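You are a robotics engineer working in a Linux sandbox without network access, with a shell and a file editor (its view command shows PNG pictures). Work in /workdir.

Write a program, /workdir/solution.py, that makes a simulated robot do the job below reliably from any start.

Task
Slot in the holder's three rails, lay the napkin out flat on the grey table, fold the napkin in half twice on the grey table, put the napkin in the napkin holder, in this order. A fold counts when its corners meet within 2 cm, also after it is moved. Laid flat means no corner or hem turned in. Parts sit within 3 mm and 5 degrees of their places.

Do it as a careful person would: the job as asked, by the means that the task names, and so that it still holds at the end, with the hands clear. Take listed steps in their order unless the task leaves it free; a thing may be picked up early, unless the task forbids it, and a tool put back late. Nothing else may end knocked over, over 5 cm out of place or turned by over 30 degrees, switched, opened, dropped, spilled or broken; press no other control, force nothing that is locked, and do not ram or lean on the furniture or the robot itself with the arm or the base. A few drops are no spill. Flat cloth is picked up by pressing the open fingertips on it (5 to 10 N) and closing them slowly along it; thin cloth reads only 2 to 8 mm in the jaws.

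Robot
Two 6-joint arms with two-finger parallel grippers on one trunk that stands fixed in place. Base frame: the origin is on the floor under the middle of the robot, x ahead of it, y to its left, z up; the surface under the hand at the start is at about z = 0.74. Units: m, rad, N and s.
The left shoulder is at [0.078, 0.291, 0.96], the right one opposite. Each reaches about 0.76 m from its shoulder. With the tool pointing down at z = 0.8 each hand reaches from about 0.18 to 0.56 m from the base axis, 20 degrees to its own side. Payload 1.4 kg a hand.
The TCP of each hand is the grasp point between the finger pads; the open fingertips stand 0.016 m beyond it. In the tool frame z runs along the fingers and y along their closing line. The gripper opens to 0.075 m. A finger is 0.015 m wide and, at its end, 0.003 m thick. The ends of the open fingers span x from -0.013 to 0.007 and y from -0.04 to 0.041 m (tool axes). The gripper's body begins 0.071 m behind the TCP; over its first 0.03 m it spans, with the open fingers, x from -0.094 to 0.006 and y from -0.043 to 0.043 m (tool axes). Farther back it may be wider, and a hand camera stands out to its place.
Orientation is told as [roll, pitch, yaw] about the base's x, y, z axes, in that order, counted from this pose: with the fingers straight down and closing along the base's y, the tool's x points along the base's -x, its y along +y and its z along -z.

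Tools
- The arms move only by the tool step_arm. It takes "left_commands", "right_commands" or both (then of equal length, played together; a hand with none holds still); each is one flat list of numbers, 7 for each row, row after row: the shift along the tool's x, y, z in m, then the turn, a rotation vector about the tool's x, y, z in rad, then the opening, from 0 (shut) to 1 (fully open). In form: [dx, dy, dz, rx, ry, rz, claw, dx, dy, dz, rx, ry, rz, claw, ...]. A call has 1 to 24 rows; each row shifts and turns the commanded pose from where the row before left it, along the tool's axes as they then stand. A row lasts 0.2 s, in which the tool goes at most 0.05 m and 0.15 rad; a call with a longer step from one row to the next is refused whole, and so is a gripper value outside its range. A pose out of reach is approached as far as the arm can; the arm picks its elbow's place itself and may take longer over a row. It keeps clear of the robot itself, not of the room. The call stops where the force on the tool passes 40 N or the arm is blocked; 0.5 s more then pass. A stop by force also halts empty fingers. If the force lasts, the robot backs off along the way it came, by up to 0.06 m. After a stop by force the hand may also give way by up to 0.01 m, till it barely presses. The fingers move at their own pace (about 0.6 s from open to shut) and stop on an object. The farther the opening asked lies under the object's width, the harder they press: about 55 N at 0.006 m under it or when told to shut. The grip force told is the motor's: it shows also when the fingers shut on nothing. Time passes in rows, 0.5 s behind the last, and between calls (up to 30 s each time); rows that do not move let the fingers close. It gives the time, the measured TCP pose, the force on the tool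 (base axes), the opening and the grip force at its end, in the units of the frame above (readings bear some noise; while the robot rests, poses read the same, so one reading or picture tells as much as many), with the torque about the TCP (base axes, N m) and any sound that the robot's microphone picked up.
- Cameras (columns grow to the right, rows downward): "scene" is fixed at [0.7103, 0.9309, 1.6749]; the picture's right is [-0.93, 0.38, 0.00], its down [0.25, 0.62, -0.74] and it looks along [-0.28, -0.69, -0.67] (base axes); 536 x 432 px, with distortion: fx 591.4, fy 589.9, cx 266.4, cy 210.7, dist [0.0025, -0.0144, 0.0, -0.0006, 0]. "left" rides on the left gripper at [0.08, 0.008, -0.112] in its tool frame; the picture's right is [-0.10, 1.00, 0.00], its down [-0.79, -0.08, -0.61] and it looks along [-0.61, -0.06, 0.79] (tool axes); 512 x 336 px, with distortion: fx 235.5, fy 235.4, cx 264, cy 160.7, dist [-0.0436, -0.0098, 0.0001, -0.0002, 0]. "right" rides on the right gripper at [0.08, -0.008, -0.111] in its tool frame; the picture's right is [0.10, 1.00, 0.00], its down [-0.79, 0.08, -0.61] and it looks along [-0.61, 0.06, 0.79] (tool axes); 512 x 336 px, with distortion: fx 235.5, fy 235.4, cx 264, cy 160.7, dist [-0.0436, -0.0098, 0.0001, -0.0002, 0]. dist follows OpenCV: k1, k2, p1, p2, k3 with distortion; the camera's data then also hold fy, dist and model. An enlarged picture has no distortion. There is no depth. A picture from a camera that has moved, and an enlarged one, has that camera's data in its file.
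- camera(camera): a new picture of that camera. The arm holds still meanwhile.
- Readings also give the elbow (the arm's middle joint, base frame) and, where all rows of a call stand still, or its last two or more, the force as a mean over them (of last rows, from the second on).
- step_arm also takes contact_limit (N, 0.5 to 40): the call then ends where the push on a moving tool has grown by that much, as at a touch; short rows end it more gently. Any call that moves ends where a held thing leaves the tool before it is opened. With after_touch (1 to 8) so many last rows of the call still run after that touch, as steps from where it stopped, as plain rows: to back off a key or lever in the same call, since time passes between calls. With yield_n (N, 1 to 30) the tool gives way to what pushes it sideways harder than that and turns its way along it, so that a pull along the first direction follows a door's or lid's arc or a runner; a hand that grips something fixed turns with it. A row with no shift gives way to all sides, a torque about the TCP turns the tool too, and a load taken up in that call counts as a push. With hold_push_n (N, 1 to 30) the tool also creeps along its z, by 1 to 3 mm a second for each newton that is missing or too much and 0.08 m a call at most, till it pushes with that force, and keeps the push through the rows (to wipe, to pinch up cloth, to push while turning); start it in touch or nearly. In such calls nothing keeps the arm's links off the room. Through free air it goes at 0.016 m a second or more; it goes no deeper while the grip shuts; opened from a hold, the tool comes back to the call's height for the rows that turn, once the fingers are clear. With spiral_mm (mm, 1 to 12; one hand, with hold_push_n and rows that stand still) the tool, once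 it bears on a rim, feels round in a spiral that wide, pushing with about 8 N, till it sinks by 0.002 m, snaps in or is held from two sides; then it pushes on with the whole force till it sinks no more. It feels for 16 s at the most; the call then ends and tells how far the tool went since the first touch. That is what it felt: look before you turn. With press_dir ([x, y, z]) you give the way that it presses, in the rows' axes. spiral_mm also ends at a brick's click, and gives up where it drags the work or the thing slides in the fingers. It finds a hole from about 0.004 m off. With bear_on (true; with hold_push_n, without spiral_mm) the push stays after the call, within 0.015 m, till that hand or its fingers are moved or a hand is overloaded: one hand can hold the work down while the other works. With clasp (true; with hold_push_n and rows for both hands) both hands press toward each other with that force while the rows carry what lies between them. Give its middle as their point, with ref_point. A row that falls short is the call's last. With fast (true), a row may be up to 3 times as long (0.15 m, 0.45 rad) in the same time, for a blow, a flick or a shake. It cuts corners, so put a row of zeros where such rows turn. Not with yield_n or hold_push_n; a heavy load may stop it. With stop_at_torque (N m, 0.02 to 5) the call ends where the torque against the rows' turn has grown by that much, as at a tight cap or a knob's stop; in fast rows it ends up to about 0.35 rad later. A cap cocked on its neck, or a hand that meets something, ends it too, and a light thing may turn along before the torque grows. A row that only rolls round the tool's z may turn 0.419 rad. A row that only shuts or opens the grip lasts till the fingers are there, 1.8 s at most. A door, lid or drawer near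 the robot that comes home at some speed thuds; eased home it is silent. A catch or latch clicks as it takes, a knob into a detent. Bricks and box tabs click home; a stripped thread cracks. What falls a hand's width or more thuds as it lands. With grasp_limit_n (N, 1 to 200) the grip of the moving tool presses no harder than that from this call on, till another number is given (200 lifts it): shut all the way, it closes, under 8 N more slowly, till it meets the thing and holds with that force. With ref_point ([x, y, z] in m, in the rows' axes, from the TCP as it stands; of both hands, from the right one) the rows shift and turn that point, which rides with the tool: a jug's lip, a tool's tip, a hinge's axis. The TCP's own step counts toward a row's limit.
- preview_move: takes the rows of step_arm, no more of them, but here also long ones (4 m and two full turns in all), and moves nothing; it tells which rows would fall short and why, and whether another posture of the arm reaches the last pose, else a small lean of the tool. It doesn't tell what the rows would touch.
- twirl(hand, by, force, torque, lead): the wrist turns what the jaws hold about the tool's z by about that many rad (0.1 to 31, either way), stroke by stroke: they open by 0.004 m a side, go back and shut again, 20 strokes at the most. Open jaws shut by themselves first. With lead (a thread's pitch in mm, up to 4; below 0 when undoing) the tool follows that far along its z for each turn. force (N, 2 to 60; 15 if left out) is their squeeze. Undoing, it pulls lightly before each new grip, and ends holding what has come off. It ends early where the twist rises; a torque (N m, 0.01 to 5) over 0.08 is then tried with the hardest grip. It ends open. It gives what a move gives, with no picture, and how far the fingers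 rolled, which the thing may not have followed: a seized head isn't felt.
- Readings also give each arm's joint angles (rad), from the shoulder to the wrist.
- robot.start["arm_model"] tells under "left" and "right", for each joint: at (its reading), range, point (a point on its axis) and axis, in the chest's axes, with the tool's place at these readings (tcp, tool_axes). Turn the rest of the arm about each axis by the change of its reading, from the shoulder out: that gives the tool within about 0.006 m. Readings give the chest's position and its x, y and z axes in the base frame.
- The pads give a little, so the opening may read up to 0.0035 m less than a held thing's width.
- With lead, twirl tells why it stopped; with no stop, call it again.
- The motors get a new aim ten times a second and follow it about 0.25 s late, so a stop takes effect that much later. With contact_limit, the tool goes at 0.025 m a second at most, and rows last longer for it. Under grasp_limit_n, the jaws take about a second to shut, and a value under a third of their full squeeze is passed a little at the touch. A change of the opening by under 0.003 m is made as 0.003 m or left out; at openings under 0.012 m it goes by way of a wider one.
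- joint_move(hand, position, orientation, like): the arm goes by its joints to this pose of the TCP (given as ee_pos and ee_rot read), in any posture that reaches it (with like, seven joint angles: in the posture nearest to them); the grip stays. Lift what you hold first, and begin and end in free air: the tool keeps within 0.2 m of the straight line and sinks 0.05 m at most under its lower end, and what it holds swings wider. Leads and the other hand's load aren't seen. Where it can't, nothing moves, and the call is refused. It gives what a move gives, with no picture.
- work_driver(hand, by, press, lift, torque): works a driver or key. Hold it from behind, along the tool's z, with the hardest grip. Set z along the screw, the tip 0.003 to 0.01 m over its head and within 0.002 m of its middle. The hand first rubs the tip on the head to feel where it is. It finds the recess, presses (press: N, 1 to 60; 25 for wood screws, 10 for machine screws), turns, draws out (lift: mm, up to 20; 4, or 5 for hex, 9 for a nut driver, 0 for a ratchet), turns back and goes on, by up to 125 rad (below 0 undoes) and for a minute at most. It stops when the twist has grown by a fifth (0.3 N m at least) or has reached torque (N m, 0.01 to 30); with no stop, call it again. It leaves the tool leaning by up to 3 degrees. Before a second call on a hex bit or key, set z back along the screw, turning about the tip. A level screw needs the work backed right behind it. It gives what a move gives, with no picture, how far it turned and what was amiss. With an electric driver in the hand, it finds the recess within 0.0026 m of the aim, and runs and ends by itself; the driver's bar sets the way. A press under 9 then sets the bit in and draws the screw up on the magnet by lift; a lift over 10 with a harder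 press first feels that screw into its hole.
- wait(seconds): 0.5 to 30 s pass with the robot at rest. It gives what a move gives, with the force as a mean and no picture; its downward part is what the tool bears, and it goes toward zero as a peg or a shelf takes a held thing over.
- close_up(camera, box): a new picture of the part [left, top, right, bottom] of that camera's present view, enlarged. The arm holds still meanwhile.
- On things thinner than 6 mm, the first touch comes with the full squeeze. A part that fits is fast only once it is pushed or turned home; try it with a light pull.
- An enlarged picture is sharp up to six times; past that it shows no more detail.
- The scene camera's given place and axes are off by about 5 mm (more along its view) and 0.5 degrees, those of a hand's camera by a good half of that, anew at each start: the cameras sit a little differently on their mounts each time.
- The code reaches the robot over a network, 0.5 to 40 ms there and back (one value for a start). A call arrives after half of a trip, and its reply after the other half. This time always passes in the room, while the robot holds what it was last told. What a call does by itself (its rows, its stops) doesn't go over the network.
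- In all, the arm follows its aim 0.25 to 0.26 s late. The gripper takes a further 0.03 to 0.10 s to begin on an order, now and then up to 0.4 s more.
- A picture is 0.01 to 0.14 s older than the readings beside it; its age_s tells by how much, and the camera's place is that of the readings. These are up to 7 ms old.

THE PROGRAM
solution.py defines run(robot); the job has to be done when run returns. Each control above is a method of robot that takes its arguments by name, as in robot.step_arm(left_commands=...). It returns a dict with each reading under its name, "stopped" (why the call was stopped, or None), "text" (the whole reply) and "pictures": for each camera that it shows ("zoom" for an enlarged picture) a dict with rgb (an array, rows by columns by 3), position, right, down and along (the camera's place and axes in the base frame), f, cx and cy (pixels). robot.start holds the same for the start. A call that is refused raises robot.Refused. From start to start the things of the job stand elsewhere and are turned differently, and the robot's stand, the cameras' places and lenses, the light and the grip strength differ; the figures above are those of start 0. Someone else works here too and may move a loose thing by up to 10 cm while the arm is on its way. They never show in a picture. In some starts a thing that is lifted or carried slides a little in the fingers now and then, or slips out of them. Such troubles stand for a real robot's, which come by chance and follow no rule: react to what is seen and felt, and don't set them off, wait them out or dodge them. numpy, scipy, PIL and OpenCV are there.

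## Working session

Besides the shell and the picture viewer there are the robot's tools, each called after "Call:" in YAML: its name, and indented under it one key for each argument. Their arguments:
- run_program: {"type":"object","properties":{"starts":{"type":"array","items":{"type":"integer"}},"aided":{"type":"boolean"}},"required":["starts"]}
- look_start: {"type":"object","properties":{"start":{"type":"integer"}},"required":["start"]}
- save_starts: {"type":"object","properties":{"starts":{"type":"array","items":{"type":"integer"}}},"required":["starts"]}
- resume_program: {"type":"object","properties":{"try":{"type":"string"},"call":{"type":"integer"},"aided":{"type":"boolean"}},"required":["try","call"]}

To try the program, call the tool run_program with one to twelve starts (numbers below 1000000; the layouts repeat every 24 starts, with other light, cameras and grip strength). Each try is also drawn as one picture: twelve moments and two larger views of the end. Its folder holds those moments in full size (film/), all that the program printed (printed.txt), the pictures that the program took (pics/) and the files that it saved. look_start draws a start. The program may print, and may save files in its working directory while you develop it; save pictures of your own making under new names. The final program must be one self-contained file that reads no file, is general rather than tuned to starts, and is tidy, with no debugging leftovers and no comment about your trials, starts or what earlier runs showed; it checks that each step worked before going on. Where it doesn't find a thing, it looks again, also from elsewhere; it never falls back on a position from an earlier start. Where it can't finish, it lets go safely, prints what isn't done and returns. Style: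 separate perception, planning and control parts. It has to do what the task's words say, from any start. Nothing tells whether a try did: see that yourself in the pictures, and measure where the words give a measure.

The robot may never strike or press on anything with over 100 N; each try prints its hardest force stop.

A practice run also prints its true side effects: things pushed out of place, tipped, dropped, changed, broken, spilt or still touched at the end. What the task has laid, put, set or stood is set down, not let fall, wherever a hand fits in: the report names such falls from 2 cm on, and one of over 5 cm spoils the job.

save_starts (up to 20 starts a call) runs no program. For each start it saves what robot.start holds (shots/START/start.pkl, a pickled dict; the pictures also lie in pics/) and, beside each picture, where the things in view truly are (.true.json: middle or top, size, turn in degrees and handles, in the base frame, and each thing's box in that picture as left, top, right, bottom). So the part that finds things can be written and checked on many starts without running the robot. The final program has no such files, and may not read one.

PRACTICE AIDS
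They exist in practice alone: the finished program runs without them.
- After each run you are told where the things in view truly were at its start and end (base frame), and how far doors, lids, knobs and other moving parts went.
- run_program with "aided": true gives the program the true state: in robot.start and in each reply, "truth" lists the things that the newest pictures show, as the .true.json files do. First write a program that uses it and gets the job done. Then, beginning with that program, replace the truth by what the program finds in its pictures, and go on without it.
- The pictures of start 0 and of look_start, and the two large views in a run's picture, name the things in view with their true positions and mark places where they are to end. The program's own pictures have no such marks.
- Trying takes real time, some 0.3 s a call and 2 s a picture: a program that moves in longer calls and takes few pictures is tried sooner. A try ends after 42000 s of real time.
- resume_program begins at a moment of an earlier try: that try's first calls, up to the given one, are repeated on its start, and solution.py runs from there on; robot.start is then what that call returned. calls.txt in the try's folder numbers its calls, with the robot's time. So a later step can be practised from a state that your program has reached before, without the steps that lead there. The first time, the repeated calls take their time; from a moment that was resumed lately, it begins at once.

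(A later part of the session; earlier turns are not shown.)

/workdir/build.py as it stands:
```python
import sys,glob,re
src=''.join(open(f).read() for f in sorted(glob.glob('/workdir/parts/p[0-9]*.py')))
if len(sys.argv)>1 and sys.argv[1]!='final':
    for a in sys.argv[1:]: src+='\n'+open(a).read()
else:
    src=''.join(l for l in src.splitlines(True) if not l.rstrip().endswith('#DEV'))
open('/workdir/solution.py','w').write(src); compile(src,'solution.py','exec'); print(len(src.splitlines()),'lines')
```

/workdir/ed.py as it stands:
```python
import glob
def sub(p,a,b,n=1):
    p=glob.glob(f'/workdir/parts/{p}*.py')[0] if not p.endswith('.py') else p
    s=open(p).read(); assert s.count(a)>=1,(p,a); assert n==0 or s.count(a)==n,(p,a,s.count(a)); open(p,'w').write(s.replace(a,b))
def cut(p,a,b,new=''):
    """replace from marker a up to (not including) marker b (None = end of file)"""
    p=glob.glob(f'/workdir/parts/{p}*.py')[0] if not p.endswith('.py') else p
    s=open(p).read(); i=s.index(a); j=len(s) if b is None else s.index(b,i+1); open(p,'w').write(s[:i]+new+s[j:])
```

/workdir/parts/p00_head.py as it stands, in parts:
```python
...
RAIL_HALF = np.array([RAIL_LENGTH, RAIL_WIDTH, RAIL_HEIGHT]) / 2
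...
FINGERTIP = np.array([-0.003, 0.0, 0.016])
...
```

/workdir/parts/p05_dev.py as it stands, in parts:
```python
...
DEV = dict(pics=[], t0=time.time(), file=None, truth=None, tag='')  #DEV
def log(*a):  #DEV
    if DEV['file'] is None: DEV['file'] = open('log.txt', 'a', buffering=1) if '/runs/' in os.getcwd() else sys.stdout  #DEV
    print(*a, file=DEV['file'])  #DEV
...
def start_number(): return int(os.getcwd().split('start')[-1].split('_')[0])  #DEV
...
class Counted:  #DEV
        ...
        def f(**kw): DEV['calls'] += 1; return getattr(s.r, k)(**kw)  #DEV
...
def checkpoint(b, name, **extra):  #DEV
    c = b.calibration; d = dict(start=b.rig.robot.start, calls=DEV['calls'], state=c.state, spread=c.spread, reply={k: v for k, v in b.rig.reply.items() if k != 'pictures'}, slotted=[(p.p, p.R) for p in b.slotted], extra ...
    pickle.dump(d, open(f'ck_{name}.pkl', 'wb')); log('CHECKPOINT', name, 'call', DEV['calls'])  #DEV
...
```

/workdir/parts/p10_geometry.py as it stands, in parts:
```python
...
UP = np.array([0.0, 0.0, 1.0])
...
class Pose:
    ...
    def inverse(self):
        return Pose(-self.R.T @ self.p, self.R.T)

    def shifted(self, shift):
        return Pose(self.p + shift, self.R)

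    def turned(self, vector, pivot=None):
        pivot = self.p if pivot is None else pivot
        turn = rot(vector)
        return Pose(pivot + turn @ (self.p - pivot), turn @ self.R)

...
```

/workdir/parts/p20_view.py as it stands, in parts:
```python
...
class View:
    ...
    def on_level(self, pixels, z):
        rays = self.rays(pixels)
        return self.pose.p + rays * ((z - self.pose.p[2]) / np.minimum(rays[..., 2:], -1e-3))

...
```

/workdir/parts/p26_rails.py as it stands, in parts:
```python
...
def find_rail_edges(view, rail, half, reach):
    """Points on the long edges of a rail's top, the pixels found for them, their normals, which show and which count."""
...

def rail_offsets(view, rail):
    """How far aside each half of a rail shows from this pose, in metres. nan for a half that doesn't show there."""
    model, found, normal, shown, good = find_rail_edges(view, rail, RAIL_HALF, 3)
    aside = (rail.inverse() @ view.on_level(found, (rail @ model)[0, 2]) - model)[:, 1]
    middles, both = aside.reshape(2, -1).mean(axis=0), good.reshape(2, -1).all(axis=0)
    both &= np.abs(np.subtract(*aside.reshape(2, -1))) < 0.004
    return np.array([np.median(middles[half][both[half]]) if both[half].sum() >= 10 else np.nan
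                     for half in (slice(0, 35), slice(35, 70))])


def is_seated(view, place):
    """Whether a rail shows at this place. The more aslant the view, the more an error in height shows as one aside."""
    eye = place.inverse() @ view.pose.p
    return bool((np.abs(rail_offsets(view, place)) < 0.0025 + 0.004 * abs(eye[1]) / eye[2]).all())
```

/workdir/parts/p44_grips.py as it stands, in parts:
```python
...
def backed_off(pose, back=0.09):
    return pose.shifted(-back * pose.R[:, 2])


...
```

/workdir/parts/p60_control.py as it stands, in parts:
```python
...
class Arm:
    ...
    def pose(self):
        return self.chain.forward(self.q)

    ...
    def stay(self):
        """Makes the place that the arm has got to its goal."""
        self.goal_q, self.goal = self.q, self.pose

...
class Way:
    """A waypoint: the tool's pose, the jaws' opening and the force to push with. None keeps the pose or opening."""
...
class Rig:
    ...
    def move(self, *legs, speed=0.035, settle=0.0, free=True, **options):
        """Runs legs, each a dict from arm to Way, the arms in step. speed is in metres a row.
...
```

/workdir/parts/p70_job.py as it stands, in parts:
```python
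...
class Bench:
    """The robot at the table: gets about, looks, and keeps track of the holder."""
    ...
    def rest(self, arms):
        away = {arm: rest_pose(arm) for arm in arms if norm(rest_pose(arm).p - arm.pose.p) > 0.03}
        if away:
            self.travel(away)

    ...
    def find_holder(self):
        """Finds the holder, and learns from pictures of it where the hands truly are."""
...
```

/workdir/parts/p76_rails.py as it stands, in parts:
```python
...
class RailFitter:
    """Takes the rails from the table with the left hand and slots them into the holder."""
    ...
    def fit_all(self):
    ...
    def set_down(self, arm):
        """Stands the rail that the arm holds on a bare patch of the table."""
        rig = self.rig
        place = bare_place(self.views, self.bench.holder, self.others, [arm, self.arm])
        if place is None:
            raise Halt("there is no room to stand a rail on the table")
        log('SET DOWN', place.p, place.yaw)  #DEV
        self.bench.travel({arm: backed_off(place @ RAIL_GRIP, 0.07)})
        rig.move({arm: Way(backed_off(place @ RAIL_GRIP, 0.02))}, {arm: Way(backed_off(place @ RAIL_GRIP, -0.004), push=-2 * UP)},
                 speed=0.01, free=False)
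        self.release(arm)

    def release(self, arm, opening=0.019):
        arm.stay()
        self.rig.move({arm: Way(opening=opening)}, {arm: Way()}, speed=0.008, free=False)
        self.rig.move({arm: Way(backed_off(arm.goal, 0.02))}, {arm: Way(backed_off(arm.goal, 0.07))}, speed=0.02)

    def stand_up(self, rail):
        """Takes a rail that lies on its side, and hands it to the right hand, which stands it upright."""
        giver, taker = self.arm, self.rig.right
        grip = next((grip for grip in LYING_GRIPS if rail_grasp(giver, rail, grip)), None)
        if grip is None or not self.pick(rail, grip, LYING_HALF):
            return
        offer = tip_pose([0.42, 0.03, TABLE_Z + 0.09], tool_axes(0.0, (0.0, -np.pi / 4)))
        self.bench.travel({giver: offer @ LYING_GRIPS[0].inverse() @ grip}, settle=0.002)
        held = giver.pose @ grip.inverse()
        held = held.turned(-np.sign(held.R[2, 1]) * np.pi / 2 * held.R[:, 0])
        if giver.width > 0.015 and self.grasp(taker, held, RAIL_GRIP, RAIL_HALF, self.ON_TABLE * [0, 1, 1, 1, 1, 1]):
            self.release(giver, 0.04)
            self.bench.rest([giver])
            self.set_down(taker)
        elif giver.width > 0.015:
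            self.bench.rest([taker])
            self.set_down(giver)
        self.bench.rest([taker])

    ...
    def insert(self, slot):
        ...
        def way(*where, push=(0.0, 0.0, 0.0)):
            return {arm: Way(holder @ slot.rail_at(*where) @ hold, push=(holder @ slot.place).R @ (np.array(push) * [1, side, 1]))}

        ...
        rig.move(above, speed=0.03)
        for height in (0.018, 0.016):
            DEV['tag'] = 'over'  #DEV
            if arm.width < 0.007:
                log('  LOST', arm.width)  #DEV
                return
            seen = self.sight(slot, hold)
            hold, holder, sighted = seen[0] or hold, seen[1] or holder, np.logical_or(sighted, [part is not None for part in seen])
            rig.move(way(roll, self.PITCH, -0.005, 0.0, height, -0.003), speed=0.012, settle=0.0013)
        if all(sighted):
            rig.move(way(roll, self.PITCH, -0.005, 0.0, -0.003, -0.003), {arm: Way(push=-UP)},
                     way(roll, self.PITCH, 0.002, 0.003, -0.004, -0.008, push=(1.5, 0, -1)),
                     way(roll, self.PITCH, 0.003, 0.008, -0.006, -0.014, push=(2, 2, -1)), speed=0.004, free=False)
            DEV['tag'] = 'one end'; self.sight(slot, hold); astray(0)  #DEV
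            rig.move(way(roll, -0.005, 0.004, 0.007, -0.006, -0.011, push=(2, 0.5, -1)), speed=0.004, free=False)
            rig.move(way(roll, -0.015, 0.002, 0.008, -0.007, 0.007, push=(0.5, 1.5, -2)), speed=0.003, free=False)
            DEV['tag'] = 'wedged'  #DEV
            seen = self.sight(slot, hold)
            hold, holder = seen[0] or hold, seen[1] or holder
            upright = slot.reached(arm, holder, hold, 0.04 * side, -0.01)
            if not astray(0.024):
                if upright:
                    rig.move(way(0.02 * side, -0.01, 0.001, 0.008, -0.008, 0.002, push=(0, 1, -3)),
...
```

View /workdir/view/a.png

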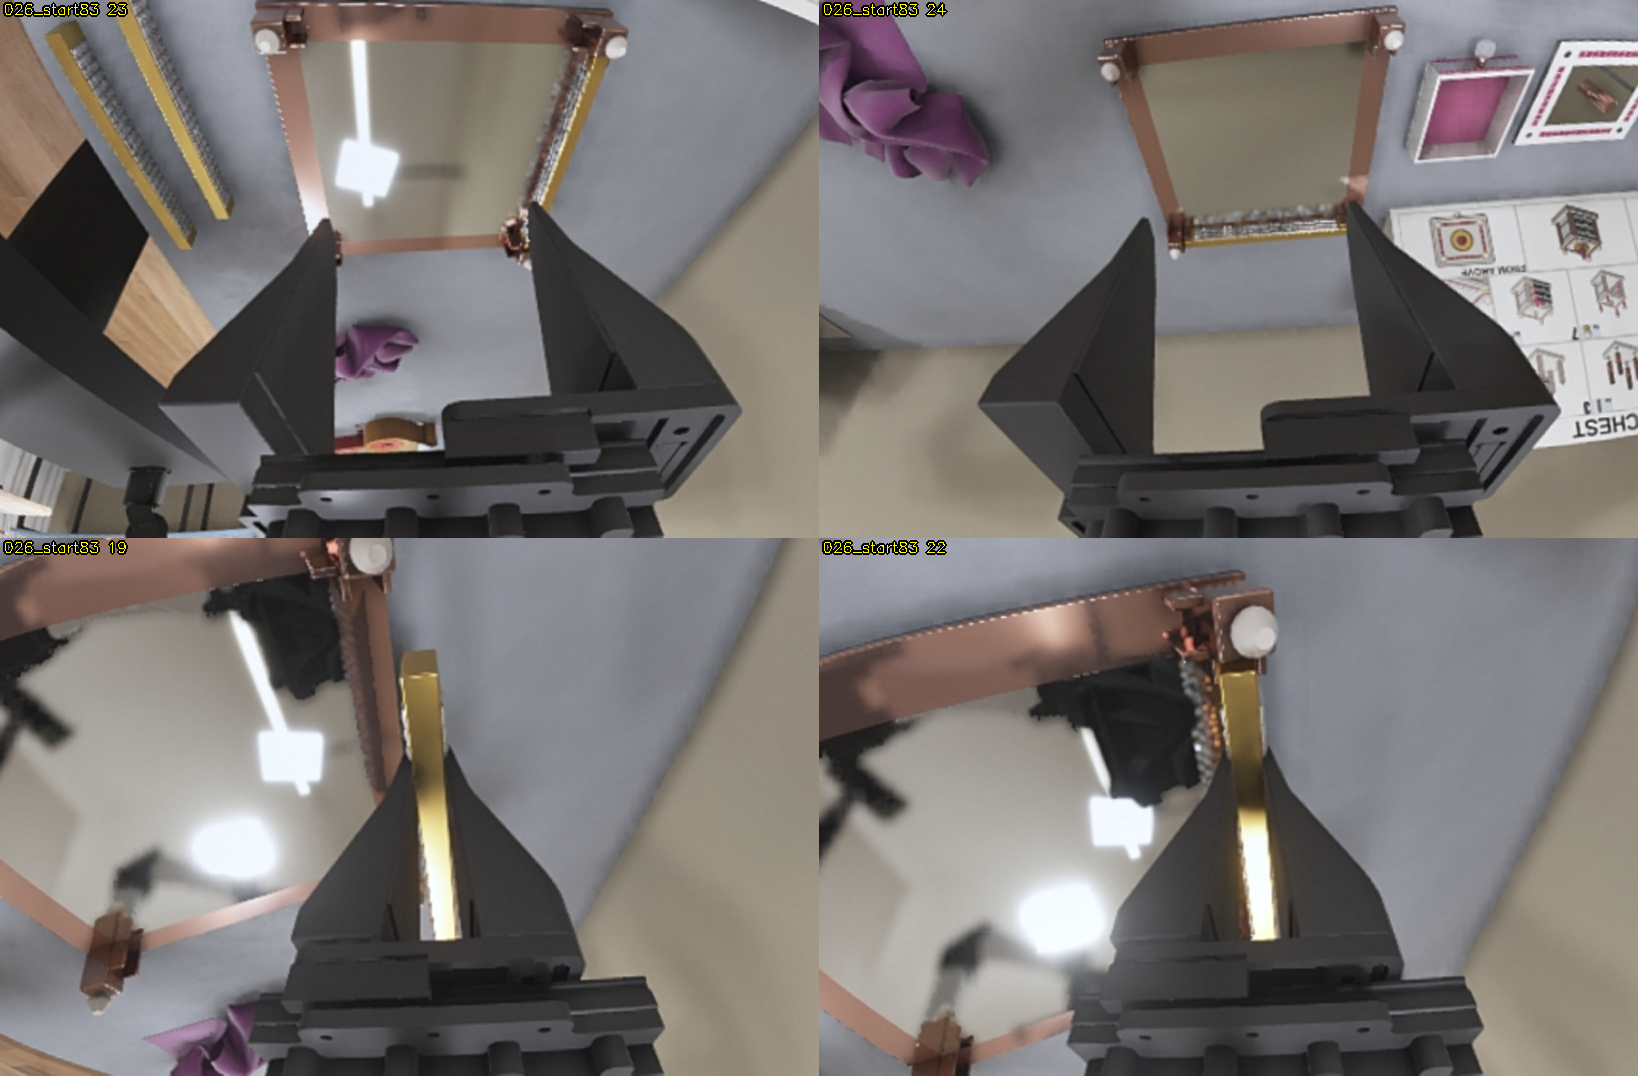

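```bash
cd /workdir && cat > e1.py <<'EOF'
from ed import *
cut('p26','def rail_offsets','def is_seated','''def rail_offsets(view, rail):
    """How far aside each half of what is in view of a rail shows from this pose. nan for a half that doesn't show there."""
    model, found, normal, shown, good = find_rail_edges(view, rail, RAIL_HALF, 3)
    aside = (rail.inverse() @ view.on_level(found, (rail @ model)[0, 2]) - model)[:, 1].reshape(2, -1)
    both = good.reshape(2, -1).all(axis=0) & (np.abs(aside[0] - aside[1]) < 0.004)
    return np.array([np.median(aside[:, half[both[half]]].mean(axis=0)) if both[half].sum() > 0.3 * len(half) else np.nan
                     for half in np.array_split(np.flatnonzero(shown.reshape(2, -1).all(axis=0)), 2)])


''')
cut('p76',"            rig.move(way(roll, self.PITCH, -0.005, 0.0, height","            rig.move(way(roll, -0.005, 0.004","""            rig.move(way(roll, self.PITCH, -0.006, 0.0, height, -0.003), speed=0.012, settle=0.0013)
        if all(sighted):
            rig.move(way(roll, self.PITCH, -0.006, 0.0, 0.010, -0.003),
                     way(roll, self.PITCH, 0.001, 0.0, 0.001, -0.003, push=(1, 0, 0)),
                     way(roll, self.PITCH, 0.002, 0.001, -0.004, -0.005, push=(1.5, 0, -1)),
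                     way(roll, self.PITCH, 0.003, 0.008, -0.006, -0.014, push=(2, 2, -1)), speed=0.004, free=False)
""")
sub('p76','''                    self.release(arm)
                    bench.slotted''','''                    self.release(arm, nudge=None if upright else -side * (holder @ slot.place).R[:, 1])
                    bench.slotted''')
cut('p76','    def release','    def stand_up','''    def release(self, arm, opening=0.021, nudge=None):
        """Opens the jaws and draws them off. On the way, a fingertip tips a leaning rail upright along nudge."""
        arm.stay()
        self.rig.move({arm: Way(opening=opening)}, {arm: Way()}, speed=0.008, free=False)
        if nudge is not None:
            raised = backed_off(arm.goal, 0.008)
            pushed = raised.turned(0.08 * np.cross(nudge, UP), raised @ FINGERTIP).shifted(0.011 * nudge)
            self.rig.move({arm: Way(raised)}, {arm: Way(pushed)}, {arm: Way()}, speed=0.004, free=False)
        self.rig.move({arm: Way(backed_off(arm.goal, 0.02))}, {arm: Way(backed_off(arm.goal, 0.07))}, speed=0.02)

''')
EOF
python e1.py && python build.py exp.py && python - <<'EOF'
import numpy as np,cv2
n=np.array([1.,0,0]); R=cv2.Rodrigues(0.08*np.cross(n,[0,0,1.]))[0]; print(R@[0,0,-1])  # finger direction should gain +x
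EOF
cat > exp.py <<'EOF'
def run(robot):
    DEV['limit']=900; DEV['truth']=robot.start.get('truth')
    b=Bench(Counted(robot)); rig=b.rig; b.find_holder(); f=RailFitter(b); a=rig.left
    checkpoint(b,'cal'); k=start_number()
    try: f.fit_all(); log('RAIL done')
    except Halt as e: log('RAIL halt',e)
    except KeyboardInterrupt: return log('RAIL watchdog')
    b.rest(b.arms); checkpoint(b,'rails')
EOF
python build.py exp.py
```

```text
1998 lines
[ 0.07991469  0.         -0.99680171]
1994 lines
```

Call:
run_program:
  starts: [69,83,87,93,73]
  aided: true

```text
start 69: the program ran to its end; ended at 195 s after 135 calls; force stops 0; side effects: none; picture: runs/027_start69/film.png
truly, at the start (base frame, m): rhinestone rail middle [0.302, 0.084, 0.752], turned 91.0 degrees; rhinestone rail middle [0.333, 0.155, 0.752], turned -90.0 degrees; rhinestone rail middle [0.378, 0.103, 0.752], turned 93.0 degrees; napkin middle [0.406, -0.195, 0.757], its own corners [[0.448, -0.163, 0.741], [0.479, -0.184, 0.766], [0.408, -0.353, 0.741], [0.323, -0.108, 0.741]], 34% lying open; grey table top [0.595, -0.12, 0.74], turned -90.0 degrees; napkin holder top [0.54, 0.155, 0.748], turned -90.0 degrees; little drawer middle [0.344, 0.405, 0.755], turned -90.0 degrees; little drawer middle [0.344, 0.53, 0.755], turned -90.0 degrees; chest top middle [0.505, 0.508, 0.755], turned -90.0 degrees; little drawer middle [0.499, 0.365, 0.755], turned -90.0 degrees; chest base middle [0.495, 0.68, 0.812], turned -90.0 degrees; pearl cap middle [0.305, 0.78, 0.753], turned -90.0 degrees; pearl cap middle [0.355, 0.78, 0.753], turned -90.0 degrees; grooved post middle [0.425, 0.805, 0.807], turned -90.0 degrees; napkin holder middle [0.54, 0.155, 0.766],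 turned -90.0 degrees; pearl cap middle [0.305, 0.83, 0.753], turned -90.0 degrees
truly, at the end (base frame, m): rhinestone rail middle [0.539, 0.04, 0.76], turned 180.0 degrees; rhinestone rail middle [0.539, 0.27, 0.76], turned 0.0 degrees; rhinestone rail middle [0.654, 0.156, 0.76], turned 90.0 degrees; napkin middle [0.406, -0.195, 0.757], its own corners [[0.448, -0.163, 0.741], [0.479, -0.184, 0.766], [0.408, -0.353, 0.741], [0.323, -0.108, 0.741]], 34% lying open; grey table top [0.595, -0.12, 0.74], turned -90.0 degrees; napkin holder top [0.54, 0.155, 0.748], turned -90.0 degrees; little drawer middle [0.344, 0.405, 0.755], turned -90.0 degrees; little drawer middle [0.344, 0.53, 0.755], turned -90.0 degrees; little drawer middle [0.499, 0.365, 0.755], turned -90.0 degrees; chest top middle [0.505, 0.508, 0.755], turned -90.0 degrees; red tape gun middle [0.449, -0.626, 0.769], turned 10.0 degrees; chest base middle [0.495, 0.68, 0.812], turned -90.0 degrees; napkin holder middle [0.54, 0.155, 0.766], turned -90.0 degrees

start 83: the program ran to its end; ended at 204 s after 139 calls; force stops 0; side effects: none; picture: runs/027_start83/film.png
truly, at the start (base frame, m): rhinestone rail middle [0.286, 0.272, 0.752], turned -87.0 degrees; rhinestone rail middle [0.337, 0.311, 0.752], turned -88.0 degrees; rhinestone rail middle [0.38, 0.295, 0.752], turned -88.0 degrees; napkin middle [0.44, -0.113, 0.756], its own corners [[0.479, -0.082, 0.741], [0.528, -0.141, 0.742], [0.477, -0.198, 0.742], [0.338, -0.049, 0.741]], 27% lying open; grey table top [0.595, -0.02, 0.74], turned -90.0 degrees; napkin holder top [0.54, 0.255, 0.748], turned -90.0 degrees; little drawer middle [0.344, 0.505, 0.755], turned -90.0 degrees; little drawer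 middle [0.344, 0.63, 0.755], turned -90.0 degrees; little drawer middle [0.499, 0.465, 0.755], turned -90.0 degrees; chest top middle [0.505, 0.608, 0.755], turned -90.0 degrees
truly, at the end (base frame, m): rhinestone rail middle [0.539, 0.142, 0.76], turned 1.0 degrees; rhinestone rail middle [0.536, 0.372, 0.76], turned -179.0 degrees; rhinestone rail middle [0.653, 0.26, 0.76], turned -89.0 degrees; napkin middle [0.44, -0.113, 0.756], its own corners [[0.479, -0.082, 0.741], [0.528, -0.141, 0.742], [0.477, -0.198, 0.742], [0.338, -0.049, 0.741]], 27% lying open; grey table top [0.595, -0.02, 0.74], turned -90.0 degrees; napkin holder top [0.538, 0.257, 0.748], turned -89.0 degrees; little drawer middle [0.344, 0.505, 0.755], turned -90.0 degrees; red tape gun middle [0.449, -0.526, 0.769], turned 10.0 degrees; little drawer middle [0.344, 0.63, 0.755], turned -90.0 degrees; little drawer middle [0.499, 0.465, 0.755], turned -90.0 degrees; chest top middle [0.505, 0.608, 0.755], turned -90.0 degrees; brown carton left bottom flap middle [0.358, -0.715, 0.748], turned to 0.0 degrees (shut 90.0, open 0.0); napkin holder middle [0.538, 0.257, 0.766], turned -89.0 degrees; brown carton front bottom flap middle [0.354, -0.74, 0.742], turned to 0.0 degrees (shut 90.0, open 0.0); brown carton left wall middle [0.445, -0.715, 0.748], turned to 2.0 degrees (shut 90.0, open 0.0); brown carton middle [0.445, -0.74, 0.742], turned -90.0 degrees
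truly, parts that move: brown carton left bottom flap turns from 90 (shut) to 0 (open) degrees: 0 at the start, 0 to 0 on the way, 0 at the end; brown carton front bottom flap turns from 90 (shut) to 0 (open) degrees: 0 at the start, 0 to 0 on the way, 0 at the end; brown carton left wall turns from 90 (shut) to 0 (open) degrees: 2 at the start, 2 to 2 on the way, 2 at the end; brown carton left top flap turns from 90 (shut) to 0 (open) degrees: 0 at the start, 0 to 0 on the way, 0 at the end

start 87: the program ran to its end; ended at 256 s after 174 calls; force stops 0; side effects: none; picture: runs/027_start87/film.png
truly, at the start (base frame, m): rhinestone rail middle [0.294, 0.213, 0.752], turned 87.0 degrees; rhinestone rail middle [0.337, 0.145, 0.752], turned -87.0 degrees; rhinestone rail middle [0.392, 0.244, 0.752], turned -90.0 degrees; napkin middle [0.465, -0.202, 0.759], its own corners [[0.488, -0.16, 0.741], [0.555, -0.208, 0.741], [0.456, -0.321, 0.741], [0.35, -0.16, 0.741]], 30% lying open; grey table top [0.595, -0.12, 0.74], turned -90.0 degrees; napkin holder top [0.54, 0.155, 0.748], turned -90.0 degrees; napkin holder middle [0.54, 0.155, 0.766], turned -90.0 degrees; little drawer middle [0.344, 0.405, 0.755], turned -90.0 degrees; little drawer middle [0.499, 0.365, 0.755], turned -90.0 degrees
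truly, at the end (base frame, m): rhinestone rail middle [0.538, 0.042, 0.76], turned -180.0 degrees; rhinestone rail middle [0.538, 0.272, 0.76], turned 0.0 degrees; rhinestone rail middle [0.654, 0.156, 0.76], turned -90.0 degrees; napkin middle [0.465, -0.202, 0.759], its own corners [[0.488, -0.16, 0.741], [0.555, -0.208, 0.741], [0.456, -0.321, 0.741], [0.35, -0.16, 0.741]], 30% lying open; grey table top [0.595, -0.12, 0.74], turned -90.0 degrees; napkin holder top [0.539, 0.156, 0.748], turned -90.0 degrees; little drawer middle [0.344, 0.405, 0.755], turned -90.0 degrees; little drawer middle [0.344, 0.53, 0.755], turned -90.0 degrees; little drawer middle [0.499, 0.365, 0.755], turned -90.0 degrees; chest top middle [0.505, 0.508, 0.755], turned -90.0 degrees; red tape gun middle [0.449, -0.626, 0.769], turned 10.0 degrees; chest base middle [0.495, 0.68, 0.812], turned -90.0 degrees; napkin holder middle [0.539, 0.156, 0.766], turned -90.0 degrees; pearl cap middle [0.305, 0.78, 0.753], turned -90.0 degrees; pearl cap middle [0.355, 0.78, 0.753], turned -90.0 degrees; grooved post middle [0.425, 0.805, 0.807], turned -90.0 degrees

start 93: the program ran to its end; ended at 272 s after 181 calls; force stops 0; side effects: none; picture: runs/027_start93/film.png
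truly, at the start (base frame, m): rhinestone rail middle [0.302, 0.084, 0.752], turned 91.0 degrees; rhinestone rail middle [0.333, 0.155, 0.752], turned -90.0 degrees; rhinestone rail middle [0.378, 0.103, 0.752], turned 93.0 degrees; napkin middle [0.406, -0.195, 0.757], its own corners [[0.448, -0.163, 0.741], [0.479, -0.184, 0.766], [0.408, -0.353, 0.741], [0.323, -0.108, 0.741]], 34% lying open; grey table top [0.595, -0.12, 0.74], turned -90.0 degrees; napkin holder top [0.54, 0.155, 0.748], turned -90.0 degrees; napkin holder middle [0.54, 0.155, 0.766], turned -90.0 degrees; little drawer middle [0.344, 0.405, 0.755], turned -90.0 degrees; little drawer middle [0.499, 0.365, 0.755], turned -90.0 degrees
truly, at the end (base frame, m): rhinestone rail middle [0.539, 0.271, 0.76], turned -180.0 degrees; rhinestone rail middle [0.539, 0.04, 0.76], turned 0.0 degrees; rhinestone rail middle [0.654, 0.156, 0.76], turned 90.0 degrees; napkin middle [0.406, -0.195, 0.757], its own corners [[0.448, -0.163, 0.741], [0.479, -0.184, 0.766], [0.408, -0.353, 0.741], [0.323, -0.108, 0.741]], 34% lying open; grey table top [0.595, -0.12, 0.74], turned -90.0 degrees; napkin holder top [0.539, 0.155, 0.748], turned -90.0 degrees; little drawer middle [0.344, 0.405, 0.755], turned -90.0 degrees; little drawer middle [0.344, 0.53, 0.755], turned -90.0 degrees; little drawer middle [0.499, 0.365, 0.755], turned -90.0 degrees; chest top middle [0.505, 0.508, 0.755], turned -90.0 degrees; red tape gun middle [0.449, -0.626, 0.769], turned 10.0 degrees; chest base middle [0.495, 0.68, 0.812], turned -90.0 degrees; napkin holder middle [0.539, 0.155, 0.766], turned -90.0 degrees

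start 73: the program ran to its end; ended at 357 s after 212 calls; force stops 0; side effects: none; picture: runs/027_start73/film.png
truly, at the start (base frame, m): rhinestone rail middle [0.287, 0.23, 0.752], turned -85.0 degrees; rhinestone rail middle [0.336, 0.361, 0.752], turned -96.0 degrees; rhinestone rail middle [0.384, 0.341, 0.752], turned -88.0 degrees; napkin middle [0.424, -0.054, 0.756], its own corners [[0.466, -0.03, 0.741], [0.476, -0.049, 0.758], [0.451, -0.188, 0.741], [0.314, -0.009, 0.741]], 33% lying open; grey table top [0.595, 0.03, 0.74], turned -90.0 degrees; napkin holder top [0.54, 0.305, 0.748], turned -90.0 degrees; napkin holder middle [0.54, 0.305, 0.766], turned -90.0 degrees; little drawer middle [0.344, 0.555, 0.755], turned -90.0 degrees; little drawer middle [0.499, 0.515, 0.755], turned -90.0 degrees; little drawer middle [0.344, 0.68, 0.755], turned -90.0 degrees; chest top middle [0.505, 0.658, 0.755], turned -90.0 degrees
truly, at the end (base frame, m): rhinestone rail middle [0.539, 0.191, 0.76], turned 1.0 degrees; rhinestone rail middle [0.536, 0.42, 0.76], turned -179.0 degrees; rhinestone rail middle [0.652, 0.308, 0.76], turned 91.0 degrees; napkin middle [0.424, -0.054, 0.756], its own corners [[0.466, -0.03, 0.741], [0.476, -0.049, 0.758], [0.451, -0.188, 0.741], [0.314, -0.009, 0.741]], 33% lying open; grey table top [0.595, 0.03, 0.74], turned -90.0 degrees; napkin holder top [0.537, 0.305, 0.748], turned -89.0 degrees; little drawer middle [0.344, 0.555, 0.755], turned -90.0 degrees; red tape gun middle [0.449, -0.476, 0.769], turned 10.0 degrees; little drawer middle [0.499, 0.515, 0.755], turned -90.0 degrees; brown carton left bottom flap middle [0.358, -0.665, 0.748], turned to 0.0 degrees (shut 90.0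, open 0.0); little drawer middle [0.344, 0.68, 0.755], turned -90.0 degrees; napkin holder middle [0.537, 0.305, 0.766], turned -89.0 degrees; brown carton front bottom flap middle [0.354, -0.69, 0.742], turned to 0.0 degrees (shut 90.0, open 0.0); brown carton left wall middle [0.445, -0.665, 0.748], turned to 2.0 degrees (shut 90.0, open 0.0); brown carton middle [0.445, -0.69, 0.742], turned -90.0 degrees; chest top middle [0.505, 0.658, 0.755], turned -90.0 degrees
truly, parts that move: brown carton left bottom flap turns from 90 (shut) to 0 (open) degrees: 0 at the start, 0 to 0 on the way, 0 at the end; brown carton front bottom flap turns from 90 (shut) to 0 (open) degrees: 0 at the start, 0 to 0 on the way, 0 at the end; brown carton left wall turns from 90 (shut) to 0 (open) degrees: 2 at the start, 2 to 2 on the way, 2 at the end; brown carton left top flap turns from 90 (shut) to 0 (open) degrees: 0 at the start, 0 to 0 on the way, 0 at the end; brown carton front top flap turns from 90 (shut) to 0 (open) degrees: 0 at the start, 0 to 0 on the way, 0 at the end
```

```bash
cd /workdir && ls && ls parts && wc -l parts/*
```

```text
an1.py
an10.py
an11.py
an12.py
an13.py
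an14.py
an2.py
an3.py
an4.py
an5.py
an6.py
an7.py
an8.py
an9.py
build.py
coll.pkl
crop.py
e1.py
ed.py
err.pkl
err2.pkl
exp.py
expc.py
grid.py
lib.py
lying.pkl
parts
pics
pin.py
plan.py
rt.py
runs
sheet.py
shots
solution.py
st.py
start0
t1.py
t10.py
t11.py
t12.py
t13.py
t14.py
t15.py
t2.py
t3.py
t4.py
t5.py
t6.py
t7.py
t8.py
t9.py
view
base0.py
dev.py
p00_head.py
p05_dev.py
p10_geometry.py
p20_view.py
p22_holder.py
p24_calibration.py
p26_rails.py
p30_napkin.py
p32_sheet.py
p40_kin.py
p42_poses.py
p44_grips.py
p46_slots.py
p60_control.py
p70_job.py
p72_cloth.py
p74_spread.py
p76_rails.py
    18 parts/base0.py
    93 parts/dev.py
    33 parts/p00_head.py
    52 parts/p05_dev.py
    91 parts/p10_geometry.py
   180 parts/p20_view.py
   100 parts/p22_holder.py
    93 parts/p24_calibration.py
   116 parts/p26_rails.py
   105 parts/p30_napkin.py
    66 parts/p32_sheet.py
   102 parts/p40_kin.py
    84 parts/p42_poses.py
   106 parts/p44_grips.py
    97 parts/p46_slots.py
   240 parts/p60_control.py
   120 parts/p70_job.py
    91 parts/p72_cloth.py
    80 parts/p74_spread.py
   229 parts/p76_rails.py
  2096 total
```

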